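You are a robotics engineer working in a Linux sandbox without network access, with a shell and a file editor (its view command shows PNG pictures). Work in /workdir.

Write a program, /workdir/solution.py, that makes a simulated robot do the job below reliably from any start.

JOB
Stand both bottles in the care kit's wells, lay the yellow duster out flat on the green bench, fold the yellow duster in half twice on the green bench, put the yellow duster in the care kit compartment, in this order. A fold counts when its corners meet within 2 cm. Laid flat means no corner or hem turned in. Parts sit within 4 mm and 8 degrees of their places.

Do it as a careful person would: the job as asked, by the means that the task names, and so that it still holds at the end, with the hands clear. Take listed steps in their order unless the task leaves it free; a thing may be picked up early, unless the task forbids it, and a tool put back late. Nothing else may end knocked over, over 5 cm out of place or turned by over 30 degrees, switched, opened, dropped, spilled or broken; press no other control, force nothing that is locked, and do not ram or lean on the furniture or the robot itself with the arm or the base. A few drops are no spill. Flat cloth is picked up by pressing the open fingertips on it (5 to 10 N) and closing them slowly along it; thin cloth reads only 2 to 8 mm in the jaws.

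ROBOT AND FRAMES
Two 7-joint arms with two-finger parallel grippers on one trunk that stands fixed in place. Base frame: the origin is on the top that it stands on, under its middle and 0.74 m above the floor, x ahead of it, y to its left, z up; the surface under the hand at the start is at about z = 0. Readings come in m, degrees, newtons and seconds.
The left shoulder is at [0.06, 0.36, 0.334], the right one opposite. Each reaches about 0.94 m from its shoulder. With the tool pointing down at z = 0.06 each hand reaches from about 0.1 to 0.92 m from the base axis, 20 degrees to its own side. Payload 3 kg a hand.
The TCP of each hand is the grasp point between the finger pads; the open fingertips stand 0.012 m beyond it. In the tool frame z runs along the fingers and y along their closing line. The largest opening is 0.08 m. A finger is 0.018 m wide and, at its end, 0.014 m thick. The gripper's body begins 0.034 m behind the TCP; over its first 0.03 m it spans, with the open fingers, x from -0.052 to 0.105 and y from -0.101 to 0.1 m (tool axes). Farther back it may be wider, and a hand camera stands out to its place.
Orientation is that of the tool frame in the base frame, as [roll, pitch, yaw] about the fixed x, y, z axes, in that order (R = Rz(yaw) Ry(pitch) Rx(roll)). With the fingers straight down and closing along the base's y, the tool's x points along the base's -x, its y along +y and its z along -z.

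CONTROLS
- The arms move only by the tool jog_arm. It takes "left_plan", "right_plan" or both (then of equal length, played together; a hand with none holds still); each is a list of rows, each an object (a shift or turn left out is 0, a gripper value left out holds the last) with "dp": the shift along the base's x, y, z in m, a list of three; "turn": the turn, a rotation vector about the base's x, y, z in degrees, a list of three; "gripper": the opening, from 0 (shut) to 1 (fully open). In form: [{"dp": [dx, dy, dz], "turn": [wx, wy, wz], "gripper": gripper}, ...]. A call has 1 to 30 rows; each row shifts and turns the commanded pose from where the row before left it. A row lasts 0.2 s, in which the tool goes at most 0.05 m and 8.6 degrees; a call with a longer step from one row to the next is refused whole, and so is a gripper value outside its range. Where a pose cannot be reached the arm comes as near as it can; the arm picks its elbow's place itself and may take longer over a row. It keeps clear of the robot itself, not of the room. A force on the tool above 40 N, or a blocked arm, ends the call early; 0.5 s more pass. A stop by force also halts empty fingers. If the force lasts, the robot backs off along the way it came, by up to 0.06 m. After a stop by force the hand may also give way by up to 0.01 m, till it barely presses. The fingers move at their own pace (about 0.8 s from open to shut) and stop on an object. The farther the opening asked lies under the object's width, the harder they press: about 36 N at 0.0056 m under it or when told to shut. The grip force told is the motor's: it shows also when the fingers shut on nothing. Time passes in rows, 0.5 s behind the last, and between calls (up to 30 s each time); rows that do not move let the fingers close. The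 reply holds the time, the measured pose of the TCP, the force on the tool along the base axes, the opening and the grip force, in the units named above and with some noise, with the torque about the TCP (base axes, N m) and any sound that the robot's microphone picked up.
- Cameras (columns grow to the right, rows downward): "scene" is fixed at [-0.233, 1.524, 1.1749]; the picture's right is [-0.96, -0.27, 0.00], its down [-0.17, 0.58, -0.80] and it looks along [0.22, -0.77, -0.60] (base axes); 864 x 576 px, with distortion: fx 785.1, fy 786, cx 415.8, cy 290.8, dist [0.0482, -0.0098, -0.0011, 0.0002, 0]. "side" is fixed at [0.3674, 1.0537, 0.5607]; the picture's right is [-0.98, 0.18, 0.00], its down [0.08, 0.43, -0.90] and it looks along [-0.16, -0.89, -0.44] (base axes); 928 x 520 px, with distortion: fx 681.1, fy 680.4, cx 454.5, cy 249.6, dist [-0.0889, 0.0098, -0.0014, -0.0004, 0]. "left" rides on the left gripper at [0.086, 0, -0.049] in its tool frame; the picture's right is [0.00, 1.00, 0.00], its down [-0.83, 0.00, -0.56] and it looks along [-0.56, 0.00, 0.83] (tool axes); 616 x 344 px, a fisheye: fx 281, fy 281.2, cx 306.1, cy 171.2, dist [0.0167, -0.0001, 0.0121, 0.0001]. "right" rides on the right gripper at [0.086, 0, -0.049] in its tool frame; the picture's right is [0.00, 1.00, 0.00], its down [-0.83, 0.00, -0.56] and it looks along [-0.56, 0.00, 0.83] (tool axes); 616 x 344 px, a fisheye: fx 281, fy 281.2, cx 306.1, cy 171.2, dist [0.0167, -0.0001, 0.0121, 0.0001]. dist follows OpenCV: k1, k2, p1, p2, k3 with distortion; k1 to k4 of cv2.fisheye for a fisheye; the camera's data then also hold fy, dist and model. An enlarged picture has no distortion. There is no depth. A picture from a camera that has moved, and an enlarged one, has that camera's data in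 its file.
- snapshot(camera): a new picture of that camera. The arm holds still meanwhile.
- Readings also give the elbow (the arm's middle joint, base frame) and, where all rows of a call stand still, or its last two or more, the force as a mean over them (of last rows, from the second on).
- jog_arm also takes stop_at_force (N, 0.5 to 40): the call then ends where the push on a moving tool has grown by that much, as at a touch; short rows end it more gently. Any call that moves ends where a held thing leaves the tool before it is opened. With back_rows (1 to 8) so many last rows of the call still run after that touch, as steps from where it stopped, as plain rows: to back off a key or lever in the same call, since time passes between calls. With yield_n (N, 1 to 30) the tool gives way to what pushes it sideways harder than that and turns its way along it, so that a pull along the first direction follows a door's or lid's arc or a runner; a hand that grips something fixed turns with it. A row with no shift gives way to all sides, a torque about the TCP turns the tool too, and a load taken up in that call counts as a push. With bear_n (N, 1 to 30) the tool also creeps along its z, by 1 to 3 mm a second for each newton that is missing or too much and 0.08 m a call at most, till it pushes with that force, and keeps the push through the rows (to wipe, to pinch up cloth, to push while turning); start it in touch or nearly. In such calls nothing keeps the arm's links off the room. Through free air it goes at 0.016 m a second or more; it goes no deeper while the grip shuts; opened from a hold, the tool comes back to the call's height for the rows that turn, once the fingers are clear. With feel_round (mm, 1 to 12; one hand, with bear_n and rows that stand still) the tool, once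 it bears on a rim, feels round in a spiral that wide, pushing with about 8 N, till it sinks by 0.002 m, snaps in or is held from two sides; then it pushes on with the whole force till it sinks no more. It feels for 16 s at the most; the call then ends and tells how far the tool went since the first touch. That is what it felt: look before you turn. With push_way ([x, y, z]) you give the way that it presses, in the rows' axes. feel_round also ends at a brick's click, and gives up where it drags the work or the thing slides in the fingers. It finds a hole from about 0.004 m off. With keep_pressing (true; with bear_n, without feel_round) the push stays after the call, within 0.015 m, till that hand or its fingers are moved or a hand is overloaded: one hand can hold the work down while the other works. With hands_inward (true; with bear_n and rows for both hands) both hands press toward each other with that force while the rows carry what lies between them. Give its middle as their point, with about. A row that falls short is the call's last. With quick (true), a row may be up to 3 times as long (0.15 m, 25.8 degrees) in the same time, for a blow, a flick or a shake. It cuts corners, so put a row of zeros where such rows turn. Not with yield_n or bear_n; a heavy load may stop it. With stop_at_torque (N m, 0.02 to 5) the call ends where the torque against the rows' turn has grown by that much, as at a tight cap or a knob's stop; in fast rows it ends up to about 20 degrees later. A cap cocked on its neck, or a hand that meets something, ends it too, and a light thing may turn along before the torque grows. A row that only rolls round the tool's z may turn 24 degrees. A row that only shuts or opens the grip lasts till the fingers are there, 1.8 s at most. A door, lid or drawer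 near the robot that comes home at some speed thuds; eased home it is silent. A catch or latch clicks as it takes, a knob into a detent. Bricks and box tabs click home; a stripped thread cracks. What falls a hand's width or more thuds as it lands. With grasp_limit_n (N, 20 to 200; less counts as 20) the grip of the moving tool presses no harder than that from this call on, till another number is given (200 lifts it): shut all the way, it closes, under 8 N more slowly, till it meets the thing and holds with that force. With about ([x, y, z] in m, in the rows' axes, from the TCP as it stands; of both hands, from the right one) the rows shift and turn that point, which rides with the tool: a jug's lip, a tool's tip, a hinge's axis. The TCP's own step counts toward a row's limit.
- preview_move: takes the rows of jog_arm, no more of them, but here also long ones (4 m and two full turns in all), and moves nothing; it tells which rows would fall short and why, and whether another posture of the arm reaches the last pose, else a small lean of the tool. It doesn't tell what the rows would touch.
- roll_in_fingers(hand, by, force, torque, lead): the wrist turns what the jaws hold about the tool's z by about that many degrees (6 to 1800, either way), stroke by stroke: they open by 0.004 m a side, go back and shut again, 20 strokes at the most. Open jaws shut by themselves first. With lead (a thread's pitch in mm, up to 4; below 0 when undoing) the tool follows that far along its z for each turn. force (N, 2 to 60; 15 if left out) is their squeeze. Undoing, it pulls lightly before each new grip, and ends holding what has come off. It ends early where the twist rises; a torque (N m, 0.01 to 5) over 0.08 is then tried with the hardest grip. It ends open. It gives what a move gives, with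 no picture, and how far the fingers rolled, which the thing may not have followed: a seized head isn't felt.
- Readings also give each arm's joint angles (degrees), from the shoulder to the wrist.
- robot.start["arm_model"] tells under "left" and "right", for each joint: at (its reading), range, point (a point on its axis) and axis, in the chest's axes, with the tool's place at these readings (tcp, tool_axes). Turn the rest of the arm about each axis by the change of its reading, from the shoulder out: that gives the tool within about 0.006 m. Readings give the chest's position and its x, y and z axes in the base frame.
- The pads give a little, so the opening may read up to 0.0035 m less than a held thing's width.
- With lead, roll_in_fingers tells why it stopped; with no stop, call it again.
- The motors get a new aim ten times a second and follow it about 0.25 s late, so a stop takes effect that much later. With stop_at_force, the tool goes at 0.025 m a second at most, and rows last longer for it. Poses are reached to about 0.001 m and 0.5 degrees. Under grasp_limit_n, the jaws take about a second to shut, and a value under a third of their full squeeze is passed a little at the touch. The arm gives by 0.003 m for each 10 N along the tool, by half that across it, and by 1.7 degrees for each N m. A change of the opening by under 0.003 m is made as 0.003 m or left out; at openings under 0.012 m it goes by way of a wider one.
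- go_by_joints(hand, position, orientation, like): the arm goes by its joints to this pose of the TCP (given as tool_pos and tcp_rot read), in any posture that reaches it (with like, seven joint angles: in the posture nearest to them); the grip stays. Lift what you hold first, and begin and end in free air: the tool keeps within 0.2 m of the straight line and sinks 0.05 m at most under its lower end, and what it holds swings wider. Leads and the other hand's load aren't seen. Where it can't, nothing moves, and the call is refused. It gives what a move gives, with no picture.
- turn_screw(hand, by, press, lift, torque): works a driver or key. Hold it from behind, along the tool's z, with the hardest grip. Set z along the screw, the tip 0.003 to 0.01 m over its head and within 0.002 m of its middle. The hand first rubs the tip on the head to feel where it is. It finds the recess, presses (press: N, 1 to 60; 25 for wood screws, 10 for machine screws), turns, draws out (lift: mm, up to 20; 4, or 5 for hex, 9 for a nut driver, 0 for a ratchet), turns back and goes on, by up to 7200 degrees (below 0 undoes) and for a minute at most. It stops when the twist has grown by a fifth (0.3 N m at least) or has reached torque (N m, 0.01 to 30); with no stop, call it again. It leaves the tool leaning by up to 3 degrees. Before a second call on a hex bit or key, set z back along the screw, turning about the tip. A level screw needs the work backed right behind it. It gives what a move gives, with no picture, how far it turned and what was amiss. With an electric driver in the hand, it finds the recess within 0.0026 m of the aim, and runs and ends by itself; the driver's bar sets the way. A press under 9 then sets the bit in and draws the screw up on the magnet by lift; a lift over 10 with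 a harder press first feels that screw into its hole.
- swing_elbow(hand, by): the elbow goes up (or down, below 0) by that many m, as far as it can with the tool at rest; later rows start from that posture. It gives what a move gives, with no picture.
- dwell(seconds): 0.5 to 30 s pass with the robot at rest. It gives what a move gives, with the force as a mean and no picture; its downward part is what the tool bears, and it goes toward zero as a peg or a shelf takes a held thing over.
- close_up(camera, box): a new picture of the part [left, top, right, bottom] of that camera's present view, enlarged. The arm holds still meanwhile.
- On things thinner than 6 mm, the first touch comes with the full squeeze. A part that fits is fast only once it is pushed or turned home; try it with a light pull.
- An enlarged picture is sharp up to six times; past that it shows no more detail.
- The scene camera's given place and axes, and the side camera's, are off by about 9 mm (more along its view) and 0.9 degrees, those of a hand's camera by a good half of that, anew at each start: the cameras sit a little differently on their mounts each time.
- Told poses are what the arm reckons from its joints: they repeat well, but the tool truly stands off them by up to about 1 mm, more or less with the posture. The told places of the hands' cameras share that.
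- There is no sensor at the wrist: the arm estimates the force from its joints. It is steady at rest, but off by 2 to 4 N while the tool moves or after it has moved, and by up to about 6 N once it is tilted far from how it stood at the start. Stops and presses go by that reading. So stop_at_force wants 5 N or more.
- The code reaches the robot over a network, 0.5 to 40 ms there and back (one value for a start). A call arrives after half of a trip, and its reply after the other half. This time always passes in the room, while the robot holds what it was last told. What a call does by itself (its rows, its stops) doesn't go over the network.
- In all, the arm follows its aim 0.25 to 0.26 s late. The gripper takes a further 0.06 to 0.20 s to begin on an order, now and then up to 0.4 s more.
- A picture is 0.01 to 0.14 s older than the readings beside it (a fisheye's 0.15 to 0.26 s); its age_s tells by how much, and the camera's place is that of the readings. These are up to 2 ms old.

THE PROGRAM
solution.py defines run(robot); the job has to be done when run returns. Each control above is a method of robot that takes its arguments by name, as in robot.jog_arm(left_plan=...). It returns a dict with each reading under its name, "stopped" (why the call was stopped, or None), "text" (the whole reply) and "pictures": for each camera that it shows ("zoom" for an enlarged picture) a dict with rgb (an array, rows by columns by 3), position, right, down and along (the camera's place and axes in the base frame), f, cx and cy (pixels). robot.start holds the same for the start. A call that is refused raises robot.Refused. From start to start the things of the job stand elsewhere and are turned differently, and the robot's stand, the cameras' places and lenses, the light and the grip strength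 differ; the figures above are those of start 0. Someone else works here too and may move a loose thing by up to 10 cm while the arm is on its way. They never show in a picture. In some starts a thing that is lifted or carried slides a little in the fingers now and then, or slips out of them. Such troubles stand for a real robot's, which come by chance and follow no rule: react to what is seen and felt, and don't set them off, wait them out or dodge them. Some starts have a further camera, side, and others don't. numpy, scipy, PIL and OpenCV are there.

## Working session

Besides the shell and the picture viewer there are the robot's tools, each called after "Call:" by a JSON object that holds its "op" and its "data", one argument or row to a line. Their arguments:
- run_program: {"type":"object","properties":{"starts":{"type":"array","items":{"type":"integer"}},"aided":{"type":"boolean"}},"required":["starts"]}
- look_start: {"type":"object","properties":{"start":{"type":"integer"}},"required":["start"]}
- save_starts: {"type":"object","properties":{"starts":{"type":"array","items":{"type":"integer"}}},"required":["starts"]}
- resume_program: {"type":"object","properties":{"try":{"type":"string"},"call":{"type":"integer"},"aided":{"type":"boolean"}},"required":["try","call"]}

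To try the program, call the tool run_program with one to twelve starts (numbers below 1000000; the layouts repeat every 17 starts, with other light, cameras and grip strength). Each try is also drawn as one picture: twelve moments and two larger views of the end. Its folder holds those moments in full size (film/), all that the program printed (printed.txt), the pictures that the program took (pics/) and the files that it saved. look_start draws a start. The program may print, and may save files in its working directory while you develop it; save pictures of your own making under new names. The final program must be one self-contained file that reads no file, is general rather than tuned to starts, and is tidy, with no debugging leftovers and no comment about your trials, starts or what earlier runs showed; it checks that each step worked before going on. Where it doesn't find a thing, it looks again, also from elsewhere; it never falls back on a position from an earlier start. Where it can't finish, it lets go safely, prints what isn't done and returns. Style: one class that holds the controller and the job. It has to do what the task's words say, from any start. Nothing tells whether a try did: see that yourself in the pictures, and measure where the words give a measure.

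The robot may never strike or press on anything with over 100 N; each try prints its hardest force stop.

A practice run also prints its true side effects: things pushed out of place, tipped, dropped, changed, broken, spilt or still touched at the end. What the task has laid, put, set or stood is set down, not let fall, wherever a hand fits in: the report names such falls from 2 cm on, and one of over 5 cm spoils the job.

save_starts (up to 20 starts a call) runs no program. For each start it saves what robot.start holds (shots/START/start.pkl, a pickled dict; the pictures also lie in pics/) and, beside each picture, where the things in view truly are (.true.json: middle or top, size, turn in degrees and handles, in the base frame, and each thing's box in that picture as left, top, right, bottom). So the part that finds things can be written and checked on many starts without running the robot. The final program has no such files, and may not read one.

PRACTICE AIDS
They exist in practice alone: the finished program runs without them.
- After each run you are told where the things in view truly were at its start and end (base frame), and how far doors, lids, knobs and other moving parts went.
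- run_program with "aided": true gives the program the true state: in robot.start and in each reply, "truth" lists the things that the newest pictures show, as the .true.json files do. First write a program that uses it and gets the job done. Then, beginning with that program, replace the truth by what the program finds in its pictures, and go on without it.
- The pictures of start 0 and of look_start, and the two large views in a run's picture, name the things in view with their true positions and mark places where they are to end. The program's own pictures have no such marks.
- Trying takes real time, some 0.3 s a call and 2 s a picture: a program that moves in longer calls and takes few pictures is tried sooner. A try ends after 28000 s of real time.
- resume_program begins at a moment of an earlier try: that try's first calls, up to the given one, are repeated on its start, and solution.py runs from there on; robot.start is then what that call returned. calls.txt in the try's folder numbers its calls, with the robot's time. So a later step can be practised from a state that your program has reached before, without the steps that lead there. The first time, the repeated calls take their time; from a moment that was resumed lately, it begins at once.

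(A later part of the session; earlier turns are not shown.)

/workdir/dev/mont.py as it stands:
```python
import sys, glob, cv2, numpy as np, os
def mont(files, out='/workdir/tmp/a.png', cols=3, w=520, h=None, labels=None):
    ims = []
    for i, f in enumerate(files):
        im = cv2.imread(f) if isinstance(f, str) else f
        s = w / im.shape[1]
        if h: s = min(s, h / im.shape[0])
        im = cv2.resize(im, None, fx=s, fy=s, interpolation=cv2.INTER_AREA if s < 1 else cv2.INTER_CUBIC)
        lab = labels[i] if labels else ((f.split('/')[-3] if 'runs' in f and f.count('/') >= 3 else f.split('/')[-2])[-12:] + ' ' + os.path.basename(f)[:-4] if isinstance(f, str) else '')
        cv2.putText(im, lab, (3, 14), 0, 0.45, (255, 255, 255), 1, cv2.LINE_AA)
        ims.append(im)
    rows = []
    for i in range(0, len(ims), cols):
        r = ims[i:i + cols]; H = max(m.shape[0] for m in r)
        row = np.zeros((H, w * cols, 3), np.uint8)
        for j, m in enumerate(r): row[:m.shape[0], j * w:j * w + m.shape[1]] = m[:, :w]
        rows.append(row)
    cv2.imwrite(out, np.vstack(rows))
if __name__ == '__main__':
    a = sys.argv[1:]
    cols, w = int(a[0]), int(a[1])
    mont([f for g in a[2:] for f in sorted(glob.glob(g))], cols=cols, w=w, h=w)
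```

Call:
{"op": "run_program", "data": {
  "starts": [0,3,4,5,6,8,9,11,13,14,15,16],
  "aided": true
}}

```text
start 0: the program ran to its end; ended at 39 s after 32 calls; force stops 0; side effects: none; picture: runs/010_start0/film.png
truly, at the start (base frame, m): wooden care kit middle [0.361, -0.444, 0.015], turned 8.0 degrees; white polish bottle middle [0.601, -0.467, 0.057], turned -153.0 degrees; yellow oil bottle middle [0.651, -0.308, 0.049], turned -116.0 degrees; yellow duster middle [0.328, 0.271, 0.024], its own corners [[0.287, 0.256, 0.001], [0.364, 0.195, 0.001], [0.307, 0.247, 0.004], [0.271, 0.355, 0.001]], 15% lying open; green bench top [0.338, -0.09, 0.0], turned 90.0 degrees; care kit compartment top [0.33, -0.448, 0.005], turned 8.0 degrees; small enamel tin middle [0.675, 0.3, 0.036], turned -120.0 degrees; hand brush middle [0.67, -0.11, 0.039], turned -86.0 degrees; wood stain tin middle [0.66, 0.41, 0.059], turned -80.0 degrees
truly, at the end (base frame, m): wooden care kit middle [0.361, -0.444, 0.015], turned 8.0 degrees; white polish bottle middle [0.454, -0.383, 0.062], turned -153.0 degrees; yellow oil bottle middle [0.467, -0.478, 0.054], turned -117.0 degrees; yellow duster middle [0.328, 0.271, 0.024], its own corners [[0.287, 0.256, 0.001], [0.364, 0.195, 0.001], [0.307, 0.247, 0.004], [0.271, 0.355, 0.001]], 15% lying open; green bench top [0.338, -0.09, 0.0], turned 90.0 degrees; care kit compartment top [0.33, -0.448, 0.005], turned 8.0 degrees; hand brush middle [0.67, -0.11, 0.039], turned -86.0 degrees

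start 3: the program ran to its end; ended at 39 s after 32 calls; force stops 0; side effects: none; picture: runs/010_start3/film.png
truly, at the start (base frame, m): wooden care kit middle [0.281, -0.355, 0.015], turned -6.0 degrees; white polish bottle middle [0.605, -0.42, 0.057], turned -164.0 degrees; yellow oil bottle middle [0.355, -0.187, 0.049], turned -78.0 degrees; yellow duster middle [0.335, 0.238, 0.024], its own corners [[0.282, 0.247, 0.001], [0.31, 0.166, 0.001], [0.289, 0.232, 0.035], [0.322, 0.34, 0.001]], 16% lying open; green bench top [0.338, -0.09, 0.0], turned 90.0 degrees; care kit compartment top [0.249, -0.351, 0.005], turned -6.0 degrees; hand brush middle [0.67, -0.11, 0.039], turned -86.0 degrees; small enamel tin middle [0.675, 0.3, 0.036], turned -120.0 degrees; wood stain tin middle [0.66, 0.41, 0.059], turned -80.0 degrees
truly, at the end (base frame, m): wooden care kit middle [0.281, -0.355, 0.015], turned -6.0 degrees; white polish bottle middle [0.384, -0.317, 0.062], turned -54.0 degrees; yellow oil bottle middle [0.375, -0.413, 0.054], turned -77.0 degrees; yellow duster middle [0.335, 0.238, 0.024], its own corners [[0.282, 0.247, 0.001], [0.31, 0.166, 0.001], [0.289, 0.232, 0.035], [0.322, 0.34, 0.001]], 16% lying open; green bench top [0.338, -0.09, 0.0], turned 90.0 degrees; care kit compartment top [0.249, -0.351, 0.005], turned -6.0 degrees; hand brush middle [0.67, -0.11, 0.039], turned -86.0 degrees

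start 4: the program ran to its end; ended at 44 s after 32 calls; force stops 0; side effects: none; picture: runs/010_start4/film.png
truly, at the start (base frame, m): wooden care kit middle [0.275, -0.436, 0.015], turned 83.0 degrees; white polish bottle middle [0.466, -0.336, 0.057], turned 36.0 degrees; yellow oil bottle middle [0.59, -0.296, 0.049], turned 164.0 degrees; yellow duster middle [0.403, 0.187, 0.025], its own corners [[0.355, 0.204, 0.003], [0.372, 0.127, 0.001], [0.359, 0.203, 0.041], [0.405, 0.287, 0.004]], 17% lying open; green bench top [0.338, -0.09, 0.0], turned 90.0 degrees; care kit compartment top [0.272, -0.468, 0.005], turned 83.0 degrees; small enamel tin middle [0.675, 0.3, 0.036], turned -120.0 degrees; hand brush middle [0.67, -0.11, 0.039], turned -86.0 degrees; wood stain tin middle [0.66, 0.41, 0.059], turned -80.0 degrees
truly, at the end (base frame, m): wooden care kit middle [0.276, -0.436, 0.015], turned 83.0 degrees; white polish bottle middle [0.241, -0.331, 0.062], turned 35.0 degrees; yellow oil bottle middle [0.336, -0.343, 0.054], turned -147.0 degrees; yellow duster middle [0.403, 0.187, 0.025], its own corners [[0.355, 0.204, 0.003], [0.372, 0.127, 0.001], [0.359, 0.203, 0.041], [0.405, 0.287, 0.004]], 17% lying open; green bench top [0.338, -0.09, 0.0], turned 90.0 degrees; care kit compartment top [0.272, -0.468, 0.005], turned 83.0 degrees

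start 5: the program crashed; ended at 17 s after 14 calls; force stops 0; side effects: none; picture: runs/010_start5/film.png
truly, at the start (base frame, m): wooden care kit middle [0.27, -0.375, 0.015], turned -98.0 degrees; white polish bottle middle [0.496, -0.243, 0.057], turned -149.0 degrees; yellow oil bottle middle [0.595, -0.47, 0.049], turned 140.0 degrees; yellow duster middle [0.327, 0.195, 0.022], its own corners [[0.286, 0.183, 0.001], [0.349, 0.121, 0.001], [0.288, 0.165, 0.001], [0.268, 0.29, 0.007]], 15% lying open; green bench top [0.338, -0.09, 0.0], turned 90.0 degrees; care kit compartment top [0.274, -0.344, 0.005], turned -98.0 degrees; small enamel tin middle [0.675, 0.3, 0.036], turned -120.0 degrees; hand brush middle [0.67, -0.11, 0.039], turned -86.0 degrees; wood stain tin middle [0.66, 0.41, 0.059], turned -80.0 degrees
truly, at the end (base frame, m): wooden care kit middle [0.27, -0.375, 0.015], turned -98.0 degrees; white polish bottle middle [0.496, -0.243, 0.057], turned -149.0 degrees; yellow oil bottle middle [0.595, -0.47, 0.049], turned 140.0 degrees; yellow duster middle [0.327, 0.195, 0.022], its own corners [[0.286, 0.183, 0.001], [0.349, 0.121, 0.001], [0.288, 0.165, 0.001], [0.268, 0.29, 0.007]], 15% lying open; green bench top [0.338, -0.09, 0.0], turned 90.0 degrees; care kit compartment top [0.274, -0.344, 0.005], turned -98.0 degrees; hand brush middle [0.67, -0.11, 0.039], turned -86.0 degrees
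Traceback (most recent call last):
  File "solution.py", line 774, in run
    j.stow_bottle(name)
    ~~~~~~~~~~~~~^^^^^^
  File "solution.py", line 723, in stow_bottle
    raise Trouble('lost the ' + name)
<run_path>.Trouble: lost the yellow oil bottle

start 6: the program crashed; ended at 18 s after 14 calls; force stops 0; side effects: none; picture: runs/010_start6/film.png
truly, at the start (base frame, m): wooden care kit middle [0.294, -0.37, 0.015], turned 178.0 degrees; white polish bottle middle [0.477, -0.383, 0.057], turned -143.0 degrees; yellow oil bottle middle [0.582, -0.387, 0.049], turned -68.0 degrees; yellow duster middle [0.418, 0.183, 0.023], its own corners [[0.384, 0.175, 0.001], [0.431, 0.101, 0.001], [0.401, 0.158, 0.001], [0.364, 0.277, 0.001]], 17% lying open; green bench top [0.337, -0.09, 0.0], turned 90.0 degrees; care kit compartment top [0.325, -0.371, 0.005], turned 178.0 degrees; hand brush middle [0.67, -0.11, 0.039], turned -86.0 degrees; small enamel tin middle [0.675, 0.3, 0.036], turned -120.0 degrees; wood stain tin middle [0.66, 0.41, 0.059], turned -80.0 degrees
truly, at the end (base frame, m): wooden care kit middle [0.294, -0.37, 0.015], turned 178.0 degrees; white polish bottle middle [0.477, -0.383, 0.057], turned -143.0 degrees; yellow oil bottle middle [0.582, -0.387, 0.049], turned -68.0 degrees; yellow duster middle [0.418, 0.183, 0.023], its own corners [[0.384, 0.175, 0.001], [0.431, 0.101, 0.001], [0.401, 0.158, 0.001], [0.364, 0.277, 0.001]], 17% lying open; green bench top [0.337, -0.09, 0.0], turned 90.0 degrees; care kit compartment top [0.325, -0.371, 0.005], turned 178.0 degrees; hand brush middle [0.67, -0.11, 0.039], turned -86.0 degrees
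Traceback (most recent call last):
  File "solution.py", line 774, in run
    j.stow_bottle(name)
    ~~~~~~~~~~~~~^^^^^^
  File "solution.py", line 723, in stow_bottle
    raise Trouble('lost the ' + name)
<run_path>.Trouble: lost the yellow oil bottle

start 8: the program ran to its end; ended at 41 s after 32 calls; force stops 0; side effects: none; picture: runs/010_start8/film.png
truly, at the start (base frame, m): wooden care kit middle [0.303, -0.425, 0.015], turned 30.0 degrees; white polish bottle middle [0.646, -0.447, 0.057], turned -132.0 degrees; yellow oil bottle middle [0.576, -0.248, 0.049], turned 68.0 degrees; yellow duster middle [0.407, 0.247, 0.021], its own corners [[0.348, 0.268, 0.004], [0.374, 0.178, 0.001], [0.377, 0.252, 0.054], [0.409, 0.375, 0.013]], 18% lying open; green bench top [0.338, -0.09, 0.0], turned 90.0 degrees; care kit compartment top [0.275, -0.441, 0.005], turned 30.0 degrees; hand brush middle [0.67, -0.11, 0.039], turned -86.0 degrees; small enamel tin middle [0.675, 0.3, 0.036], turned -120.0 degrees
truly, at the end (base frame, m): wooden care kit middle [0.303, -0.425, 0.015], turned 30.0 degrees; white polish bottle middle [0.365, -0.334, 0.062], turned -12.0 degrees; yellow oil bottle middle [0.413, -0.415, 0.054], turned 68.0 degrees; yellow duster middle [0.407, 0.247, 0.021], its own corners [[0.348, 0.268, 0.004], [0.374, 0.178, 0.001], [0.377, 0.252, 0.054], [0.409, 0.375, 0.013]], 18% lying open; green bench top [0.338, -0.09, 0.0], turned 90.0 degrees; care kit compartment top [0.275, -0.441, 0.005], turned 30.0 degrees; hand brush middle [0.67, -0.11, 0.039], turned -86.0 degrees

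start 9: the program crashed; ended at 17 s after 14 calls; force stops 0; side effects: none; picture: runs/010_start9/film.png
truly, at the start (base frame, m): wooden care kit middle [0.295, -0.39, 0.015], turned -106.0 degrees; white polish bottle middle [0.41, -0.125, 0.057], turned 71.0 degrees; yellow oil bottle middle [0.55, -0.256, 0.049], turned 116.0 degrees; yellow duster middle [0.292, 0.353, 0.021], its own corners [[0.257, 0.333, 0.001], [0.293, 0.251, 0.001], [0.253, 0.311, 0.001], [0.323, 0.461, 0.001]], 18% lying open; green bench top [0.338, 0.01, 0.0], turned 90.0 degrees; care kit compartment top [0.304, -0.359, 0.005], turned -106.0 degrees; small enamel tin middle [0.675, 0.4, 0.036], turned -120.0 degrees; wood stain tin middle [0.66, 0.51, 0.059], turned -80.0 degrees; hand brush middle [0.67, -0.01, 0.039], turned -86.0 degrees
truly, at the end (base frame, m): wooden care kit middle [0.295, -0.39, 0.015], turned -106.0 degrees; white polish bottle middle [0.41, -0.125, 0.057], turned 71.0 degrees; yellow oil bottle middle [0.55, -0.256, 0.049], turned 116.0 degrees; yellow duster middle [0.292, 0.353, 0.021], its own corners [[0.257, 0.333, 0.001], [0.293, 0.251, 0.001], [0.253, 0.311, 0.001], [0.323, 0.461, 0.001]], 18% lying open; green bench top [0.338, 0.01, 0.0], turned 90.0 degrees; care kit compartment top [0.304, -0.359, 0.005], turned -106.0 degrees; hand brush middle [0.67, -0.01, 0.039], turned -86.0 degrees
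Traceback (most recent call last):
  File "solution.py", line 774, in run
    j.stow_bottle(name)
    ~~~~~~~~~~~~~^^^^^^
  File "solution.py", line 723, in stow_bottle
    raise Trouble('lost the ' + name)
<run_path>.Trouble: lost the yellow oil bottle

start 11: the program crashed; ended at 21 s after 17 calls; force stops 0; side effects: none; picture: runs/010_start11/film.png
truly, at the start (base frame, m): wooden care kit middle [0.335, -0.44, 0.015], turned 150.0 degrees; white polish bottle middle [0.419, -0.225, 0.057], turned -113.0 degrees; yellow oil bottle middle [0.553, -0.401, 0.049], turned 34.0 degrees; yellow duster middle [0.374, 0.257, 0.019], its own corners [[0.324, 0.234, 0.001], [0.4, 0.189, 0.001], [0.341, 0.219, 0.003], [0.35, 0.347, 0.001]], 17% lying open; green bench top [0.288, -0.04, 0.0], turned 90.0 degrees; care kit compartment top [0.363, -0.456, 0.005], turned 150.0 degrees; hand brush middle [0.62, -0.06, 0.039], turned -86.0 degrees; small enamel tin middle [0.625, 0.35, 0.036], turned -120.0 degrees; wood stain tin middle [0.61, 0.46, 0.059], turned -80.0 degrees
truly, at the end (base frame, m): wooden care kit middle [0.335, -0.44, 0.015], turned 150.0 degrees; white polish bottle middle [0.419, -0.225, 0.057], turned -113.0 degrees; yellow oil bottle middle [0.553, -0.405, 0.049], turned 32.0 degrees; yellow duster middle [0.374, 0.257, 0.019], its own corners [[0.324, 0.234, 0.001], [0.4, 0.189, 0.001], [0.341, 0.219, 0.003], [0.35, 0.347, 0.001]], 17% lying open; green bench top [0.288, -0.04, 0.0], turned 90.0 degrees; care kit compartment top [0.363, -0.456, 0.005], turned 150.0 degrees; hand brush middle [0.62, -0.06, 0.039], turned -86.0 degrees; wood stain tin middle [0.61, 0.46, 0.059], turned -80.0 degrees
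Traceback (most recent call last):
  File "solution.py", line 774, in run
    j.stow_bottle(name)
    ~~~~~~~~~~~~~^^^^^^
  File "solution.py", line 726, in stow_bottle
    self.set_in_well(held[0], name, held[1])
    ~~~~~~~~~~~~~~~~^^^^^^^^^^^^^^^^^^^^^^^^
  File "solution.py", line 706, in set_in_well
    self.travel({hand: aside}, over[2], step=0.03)
    ~~~~~~~~~~~^^^^^^^^^^^^^^^^^^^^^^^^^^^^^^^^^^^
  File "solution.py", line 364, in travel
    raise Trouble('a move fell short: ' + str(self.state['stopped'] or 'out of reach'))
<run_path>.Trouble: a move fell short: stopped in row 4 (right hand): the held thing left the tool; the commanded pose is now the measured one

start 13: the program crashed; ended at 30 s after 24 calls; force stops 0; side effects: none; picture: runs/010_start13/film.png
truly, at the start (base frame, m): wooden care kit middle [0.302, -0.543, 0.015], turned -167.0 degrees; white polish bottle middle [0.425, -0.246, 0.057], turned 151.0 degrees; yellow oil bottle middle [0.258, -0.317, 0.049], turned -66.0 degrees; yellow duster middle [0.426, 0.201, 0.023], its own corners [[0.376, 0.192, 0.001], [0.466, 0.11, 0.001], [0.397, 0.157, 0.022], [0.382, 0.324, 0.001]], 18% lying open; green bench top [0.338, -0.09, 0.0], turned 90.0 degrees; care kit compartment top [0.333, -0.536, 0.005], turned -167.0 degrees; hand brush middle [0.67, -0.11, 0.039], turned -86.0 degrees; small enamel tin middle [0.675, 0.3, 0.036], turned -120.0 degrees; wood stain tin middle [0.66, 0.41, 0.059], turned -80.0 degrees
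truly, at the end (base frame, m): wooden care kit middle [0.302, -0.543, 0.015], turned -167.0 degrees; white polish bottle middle [0.425, -0.246, 0.057], turned 151.0 degrees; yellow oil bottle middle [0.194, -0.517, 0.054], turned -96.0 degrees; yellow duster middle [0.426, 0.201, 0.023], its own corners [[0.376, 0.192, 0.001], [0.466, 0.11, 0.001], [0.397, 0.157, 0.022], [0.382, 0.324, 0.001]], 18% lying open; green bench top [0.338, -0.09, 0.0], turned 90.0 degrees; care kit compartment top [0.333, -0.536, 0.005], turned -167.0 degrees; hand brush middle [0.67, -0.11, 0.039], turned -86.0 degrees
Traceback (most recent call last):
  File "solution.py", line 774, in run
    j.stow_bottle(name)
    ~~~~~~~~~~~~~^^^^^^
  File "solution.py", line 723, in stow_bottle
    raise Trouble('lost the ' + name)
<run_path>.Trouble: lost the white polish bottle

start 14: the program crashed; ended at 49 s after 25 calls; force stops 0; side effects: none; picture: runs/010_start14/film.png
truly, at the start (base frame, m): wooden care kit middle [0.315, -0.371, 0.015], turned 115.0 degrees; white polish bottle middle [0.415, -0.06, 0.057], turned 42.0 degrees; yellow oil bottle middle [0.618, -0.33, 0.049], turned -114.0 degrees; yellow duster middle [0.42, 0.364, 0.02], its own corners [[0.37, 0.372, 0.001], [0.397, 0.276, 0.001], [0.383, 0.342, 0.005], [0.456, 0.484, 0.003]], 19% lying open; green bench top [0.338, 0.01, 0.0], turned 90.0 degrees; care kit compartment top [0.328, -0.4, 0.005], turned 115.0 degrees; hand brush middle [0.67, -0.01, 0.039], turned -86.0 degrees; small enamel tin middle [0.675, 0.4, 0.036], turned -120.0 degrees; wood stain tin middle [0.66, 0.51, 0.059], turned -80.0 degrees
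truly, at the end (base frame, m): wooden care kit middle [0.314, -0.37, 0.015], turned 114.0 degrees; white polish bottle middle [0.415, -0.06, 0.057], turned 42.0 degrees; yellow oil bottle middle [0.317, -0.258, 0.054], turned -176.0 degrees; yellow duster middle [0.42, 0.364, 0.02], its own corners [[0.37, 0.372, 0.001], [0.397, 0.276, 0.001], [0.383, 0.342, 0.005], [0.456, 0.484, 0.003]], 19% lying open; green bench top [0.338, 0.01, 0.0], turned 90.0 degrees; care kit compartment top [0.327, -0.399, 0.005], turned 114.0 degrees; hand brush middle [0.67, -0.01, 0.039], turned -86.0 degrees
Traceback (most recent call last):
  File "solution.py", line 774, in run
    j.stow_bottle(name)
    ~~~~~~~~~~~~~^^^^^^
  File "solution.py", line 723, in stow_bottle
    raise Trouble('lost the ' + name)
<run_path>.Trouble: lost the white polish bottle

start 15: the program crashed; ended at 32 s after 27 calls; force stops 0; side effects: none; picture: runs/010_start15/film.png
truly, at the start (base frame, m): wooden care kit middle [0.435, -0.181, 0.015], turned -95.0 degrees; white polish bottle middle [0.501, -0.388, 0.057], turned -178.0 degrees; yellow oil bottle middle [0.265, -0.373, 0.049], turned -103.0 degrees; yellow duster middle [0.431, 0.346, 0.022], its own corners [[0.403, 0.313, 0.001], [0.473, 0.254, 0.001], [0.405, 0.3, 0.001], [0.42, 0.479, 0.001]], 19% lying open; green bench top [0.337, 0.01, 0.0], turned 90.0 degrees; care kit compartment top [0.437, -0.149, 0.005], turned -95.0 degrees; small enamel tin middle [0.675, 0.4, 0.036], turned -120.0 degrees; hand brush middle [0.67, -0.01, 0.039], turned -86.0 degrees; wood stain tin middle [0.66, 0.51, 0.059], turned -80.0 degrees
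truly, at the end (base frame, m): wooden care kit middle [0.435, -0.181, 0.015], turned -95.0 degrees; white polish bottle middle [0.502, -0.383, 0.057], turned -174.0 degrees; yellow oil bottle middle [0.378, -0.277, 0.054], turned -103.0 degrees; yellow duster middle [0.431, 0.346, 0.022], its own corners [[0.403, 0.313, 0.001], [0.473, 0.254, 0.001], [0.405, 0.3, 0.001], [0.42, 0.479, 0.001]], 19% lying open; green bench top [0.337, 0.01, 0.0], turned 90.0 degrees; care kit compartment top [0.437, -0.149, 0.005], turned -95.0 degrees; hand brush middle [0.67, -0.01, 0.039], turned -86.0 degrees
Traceback (most recent call last):
  File "solution.py", line 774, in run
    j.stow_bottle(name)
    ~~~~~~~~~~~~~^^^^^^
  File "solution.py", line 726, in stow_bottle
    self.set_in_well(held[0], name, held[1])
    ~~~~~~~~~~~~~~~~^^^^^^^^^^^^^^^^^^^^^^^^
  File "solution.py", line 706, in set_in_well
    self.travel({hand: aside}, over[2], step=0.03)
    ~~~~~~~~~~~^^^^^^^^^^^^^^^^^^^^^^^^^^^^^^^^^^^
  File "solution.py", line 364, in travel
    raise Trouble('a move fell short: ' + str(self.state['stopped'] or 'out of reach'))
<run_path>.Trouble: a move fell short: stopped in row 4 (right hand): the held thing left the tool; the commanded pose is now the measured one

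start 16: the program ran to its end; ended at 41 s after 32 calls; force stops 0; side effects: none; picture: runs/010_start16/film.png
truly, at the start (base frame, m): wooden care kit middle [0.282, -0.379, 0.015], turned 58.0 degrees; white polish bottle middle [0.628, -0.385, 0.057], turned -96.0 degrees; yellow oil bottle middle [0.525, -0.326, 0.049], turned -88.0 degrees; yellow duster middle [0.341, 0.317, 0.021], its own corners [[0.307, 0.291, 0.002], [0.353, 0.254, 0.001], [0.306, 0.282, 0.001], [0.326, 0.421, 0.001]], 16% lying open; green bench top [0.338, 0.01, 0.0], turned 90.0 degrees; care kit compartment top [0.265, -0.406, 0.005], turned 58.0 degrees; hand brush middle [0.67, -0.01, 0.039], turned -86.0 degrees; small enamel tin middle [0.675, 0.4, 0.036], turned -120.0 degrees; wood stain tin middle [0.66, 0.51, 0.059], turned -80.0 degrees
truly, at the end (base frame, m): wooden care kit middle [0.282, -0.379, 0.015], turned 58.0 degrees; white polish bottle middle [0.294, -0.268, 0.062], turned -176.0 degrees; yellow oil bottle middle [0.375, -0.319, 0.054], turned -88.0 degrees; yellow duster middle [0.341, 0.317, 0.021], its own corners [[0.307, 0.291, 0.002], [0.353, 0.254, 0.001], [0.306, 0.282, 0.001], [0.326, 0.421, 0.001]], 16% lying open; green bench top [0.338, 0.01, 0.0], turned 90.0 degrees; care kit compartment top [0.265, -0.406, 0.005], turned 58.0 degrees
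```

```bash
cd /workdir; for d in runs/010_*; do echo == $d $(tail -3 $d/log.txt | grep -o 'rt=[0-9]*' | tail -1); grep -E 'RES|!!' $d/log.txt | cut -c1-190; done
```

```text
== runs/010_start0 rt=94
  !! stopped in row 7 (right hand): the force on the tool changed by as much as was asked; the commanded pose now lies on the row's line, as far along as the tool got [] q=[7.8, -40.9, -13.7
RES first yellow oil bottle 0.0005000000000000004 [  0.468  -0.478   0.132   0.    -20.      0.      0.   ]
RES check yellow oil bottle [0.    0.001]
  !! stopped in row 7 (right hand): the force on the tool changed by as much as was asked; the commanded pose now lies on the row's line, as far along as the tool got [] q=[7.8, -40.9, -13.7
RES first white polish bottle 0.0002999999999999947 [ 0.455 -0.383  0.147  0.     0.     0.     0.   ]
RES check white polish bottle [-0.    -0.001]
== runs/010_start11 rt=51
  !! stopped in row 4 (right hand): the held thing left the tool; the commanded pose is now the measured one [] q=[8.4, -40.8, -14.1, 140.1, -9.4, 90.2, -0.8] [9.0, 9.5, -1.7, 142.0, -58.3, 
== runs/010_start13 rt=73
  !! stopped in row 7 (right hand): the force on the tool changed by as much as was asked; the commanded pose now lies on the row's line, as far along as the tool got [] q=[6.0, -40.6, -12.2
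RES first yellow oil bottle 0.0005000000000000004 [  0.196  -0.516   0.132 -30.     40.      0.      0.   ]
RES check yellow oil bottle [-0.001  0.001]
== runs/010_start14 rt=116
  !! stopped in row 4 (right hand): the force on the tool changed by as much as was asked; the commanded pose now lies on the row's line, as far along as the tool got [] q=[-0.1, -40.0, -7.7
RES first yellow oil bottle 0.0233 [ 0.315 -0.26   0.132 70.    30.     0.     0.   ]
  !! None ['the right tool went since the first touch: [-0.0003, 0.0002, 0.0]'] q=[-0.1, -40.0, -7.7, 140.4, -5.8, 89.1, -5.1] [25.7, -2.0, 4.0, 161.9, -25.2, 47.1, -17.3]
RES felt yellow oil bottle 0.00019999999999999185 [0.002 0.   ]
RES check yellow oil bottle [-0. -0.]
== runs/010_start15 rt=75
  !! stopped in row 7 (right hand): the force on the tool changed by as much as was asked; the commanded pose now lies on the row's line, as far along as the tool got [] q=[-0.7, -39.9, -7.2
RES first yellow oil bottle 9.999999999998899e-05 [ 0.379 -0.275  0.132  0.    40.     0.     0.   ]
RES check yellow oil bottle [-0.002 -0.001]
  !! stopped in row 4 (right hand): the held thing left the tool; the commanded pose is now the measured one [] q=[-0.7, -39.9, -7.2, 140.3, -5.5, 89.3, -5.3] [8.9, 2.1, -7.5, 148.3, 0.2, 29
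== runs/010_start16 rt=99
  !! stopped in row 7 (right hand): the force on the tool changed by as much as was asked; the commanded pose now lies on the row's line, as far along as the tool got [] q=[5.1, -40.7, -11.7
RES first yellow oil bottle 0.0 [ 0.374 -0.319  0.132  0.    10.     0.     0.   ]
RES check yellow oil bottle [-0. -0.]
  !! stopped in row 7 (right hand): the force on the tool changed by as much as was asked; the commanded pose now lies on the row's line, as far along as the tool got [] q=[5.1, -40.7, -11.6
RES first white polish bottle 0.0002999999999999947 [ 0.294 -0.269  0.147 50.    30.     0.     0.   ]
RES check white polish bottle [-0.     0.001]
== runs/010_start3 rt=94
  !! stopped in row 7 (right hand): the force on the tool changed by as much as was asked; the commanded pose now lies on the row's line, as far along as the tool got [] q=[8.0, -41.0, -13.9
RES first yellow oil bottle -0.0005000000000000004 [ 0.374 -0.413  0.132  0.    10.     0.     0.   ]
RES check yellow oil bottle [ 0. -0.]
  !! stopped in row 7 (right hand): the force on the tool changed by as much as was asked; the commanded pose now lies on the row's line, as far along as the tool got [] q=[8.0, -41.0, -13.9
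RES first white polish bottle 9.999999999998899e-05 [  0.385  -0.318   0.147 150.    -10.      0.      0.   ]
RES check white polish bottle [-0.005  0.002]
== runs/010_start4 rt=101
  !! stopped in row 7 (right hand): the force on the tool changed by as much as was asked; the commanded pose now lies on the row's line, as far along as the tool got [] q=[9.5, -41.3, -14.8
RES first yellow oil bottle -0.0010000000000000009 [  0.335  -0.343   0.132 130.    -30.      0.      0.   ]
RES check yellow oil bottle [-0.001  0.   ]
  !! stopped in row 7 (right hand): the force on the tool changed by as much as was asked; the commanded pose now lies on the row's line, as far along as the tool got [] q=[9.5, -41.3, -14.8
RES first white polish bottle -0.0003000000000000086 [ 0.24  -0.33   0.147 40.    50.     0.     0.   ]
RES check white polish bottle [ 0.    -0.001]
== runs/010_start5 rt=47
== runs/010_start6 rt=47
== runs/010_start8 rt=94
  !! stopped in row 7 (right hand): the force on the tool changed by as much as was asked; the commanded pose now lies on the row's line, as far along as the tool got [] q=[11.9, -41.5, -16.
RES first yellow oil bottle -0.0003000000000000086 [ 0.413 -0.416  0.132  0.     0.     0.     0.   ]
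RES check yellow oil bottle [-0.002  0.001]
  !! stopped in row 7 (right hand): the force on the tool changed by as much as was asked; the commanded pose now lies on the row's line, as far along as the tool got [] q=[11.9, -41.5, -16.
RES first white polish bottle 0.0 [  0.364  -0.334   0.147 140.    -20.      0.      0.   ]
RES check white polish bottle [-0.002  0.   ]
== runs/010_start9 rt=44
```

```bash
cd /workdir; python3 dev/mont.py 5 300 runs/010_start5/pics/015_zoom.png runs/010_start14/pics/026_zoom.png runs/010_start14/pics/0{15,19,24}_zoom.png  runs/010_start4/pics/0{15,19,23,25,29}_zoom.png; ls runs/010_start14/pics | grep png | tr '\n' ' '; tail -8 runs/010_start15/log.txt | cut -c1-250;  tail -6 runs/010_start11/log.txt | cut -c1-250; grep -h '^kit' runs/010*/log.txt
```

```text
000_left.png 000_right.png 000_scene.png 000_side.png 002_zoom.png 003_zoom.png 005_zoom.png 006_zoom.png 009_zoom.png 010_zoom.png 012_zoom.png 013_zoom.png 016_zoom.png 021_zoom.png 027_zoom.png 029_zoom.png    truth [[0.403, 0.313, 0.001], [0.473, 0.254, 0.001], [0.405, 0.3, 0.001], [0.42, 0.479, 0.001]] open 0.19 top 0.064 sides [0.092 0.082 0.18  0.167]
  #25 jog_arm rt=70 t=29.1 | r4 [0.5003, -0.3849, 0.1085] F=[-0.9, -0.9, 1.1] o=0.0596 g=0.1
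   truth [[0.403, 0.313, 0.001], [0.473, 0.254, 0.001], [0.405, 0.3, 0.001], [0.42, 0.479, 0.001]] open 0.19 top 0.064 sides [0.092 0.082 0.18  0.167]
  #26 jog_arm rt=73 t=30.8 | r3 [0.5003, -0.385, 0.1084] F=[-0.9, -1.1, 1.1] o=0.0204 g=31.8
   truth [[0.403, 0.313, 0.001], [0.473, 0.254, 0.001], [0.405, 0.3, 0.001], [0.42, 0.479, 0.001]] open 0.19 top 0.064 sides [0.092 0.082 0.18  0.167]
  #27 jog_arm rt=75 t=31.9 | r7 [0.5034, -0.3502, 0.1466] F=[-1.3, -2.0, 0.4] o=0.0 g=24.9
  !! stopped in row 4 (right hand): the held thing left the tool; the commanded pose is now the measured one [] q=[-0.7, -39.9, -7.2, 140.3, -5.5, 89.3, -5.3] [8.9, 2.1, -7.5, 148.3, 0.2, 29.5, 1.2]
   truth [[0.403, 0.313, 0.001], [0.473, 0.254, 0.001], [0.405, 0.3, 0.001], [0.42, 0.479, 0.001]] open 0.19 top 0.064 sides [0.092 0.082 0.18  0.167]
   truth [[0.324, 0.234, 0.001], [0.4, 0.189, 0.001], [0.341, 0.219, 0.003], [0.35, 0.347, 0.001]] open 0.17 top 0.063 sides [0.088 0.066 0.128 0.116]
  #16 jog_arm rt=48 t=20.1 | r3 [0.5531, -0.4017, 0.0937] F=[2.0, 1.3, 2.2] o=0.0198 g=33.4
   truth [[0.324, 0.234, 0.001], [0.4, 0.189, 0.001], [0.341, 0.219, 0.003], [0.35, 0.347, 0.001]] open 0.17 top 0.063 sides [0.088 0.066 0.128 0.116]
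  #17 jog_arm rt=51 t=21.5 | r13 [0.5087, -0.3859, 0.1316] F=[1.8, 2.0, 0.4] o=0.0 g=25.6
  !! stopped in row 4 (right hand): the held thing left the tool; the commanded pose is now the measured one [] q=[8.4, -40.8, -14.1, 140.1, -9.4, 90.2, -0.8] [9.0, 9.5, -1.7, 142.0, -58.3, 48.4, -39.8]
   truth [[0.324, 0.234, 0.001], [0.4, 0.189, 0.001], [0.341, 0.219, 0.003], [0.35, 0.347, 0.001]] open 0.17 top 0.063 sides [0.088 0.066 0.128 0.116]
kit [ 0.362 -0.444  7.785] 0.23415855 aside [0.035 0.   ]
kit [ 0.362 -0.442  7.525] 0.29394606 aside [0.035 0.   ]
kit [   0.304   -0.541 -167.271] 0.3282968 aside [ 0.044 -0.025]
kit [  0.314  -0.371 114.917] 0.413033 aside [0.016 0.044]
kit [  0.435  -0.18  -95.094] 0.29104534 aside [0.051 0.   ]
kit [ 0.281 -0.379 58.439] 0.36747667 aside [0.039 0.   ]
kit [ 0.282 -0.379 58.659] 0.2969696 aside [0.03  0.036]
kit [ 0.279 -0.355 -5.791] 0.37823725 aside [0.039 0.   ]
kit [ 0.281 -0.355 -5.771] 0.27454633 aside [0. 0.]
kit [ 0.275 -0.437 82.99 ] 0.32307765 aside [0. 0.]
kit [ 0.276 -0.435 83.63 ] 0.25457883 aside [0.042 0.035]
kit [ 0.303 -0.424 29.865] 0.31618437 aside [0.035 0.   ]
kit [ 0.302 -0.426 30.565] 0.19476219 aside [0. 0.]
```

View /workdir/tmp/a.png

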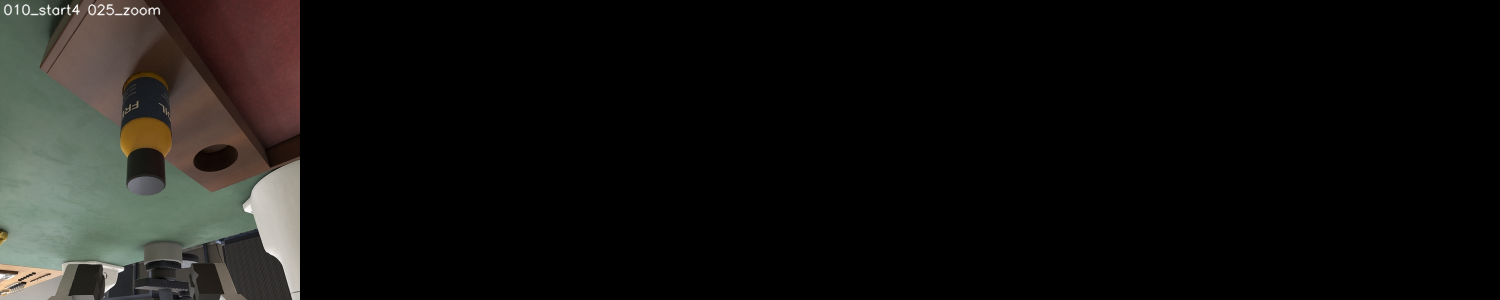

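```bash
cd /workdir; python3 dev/mont.py 6 250 $(ls runs/010_start5/pics/*zoom.png | tail -1) $(ls runs/010_start14/pics/*zoom.png | tail -4) $(ls runs/010_start4/pics/*zoom.png | tail -6) $(ls runs/010_start8/pics/*zoom.png | tail -1)
```

```text
(no output)
```

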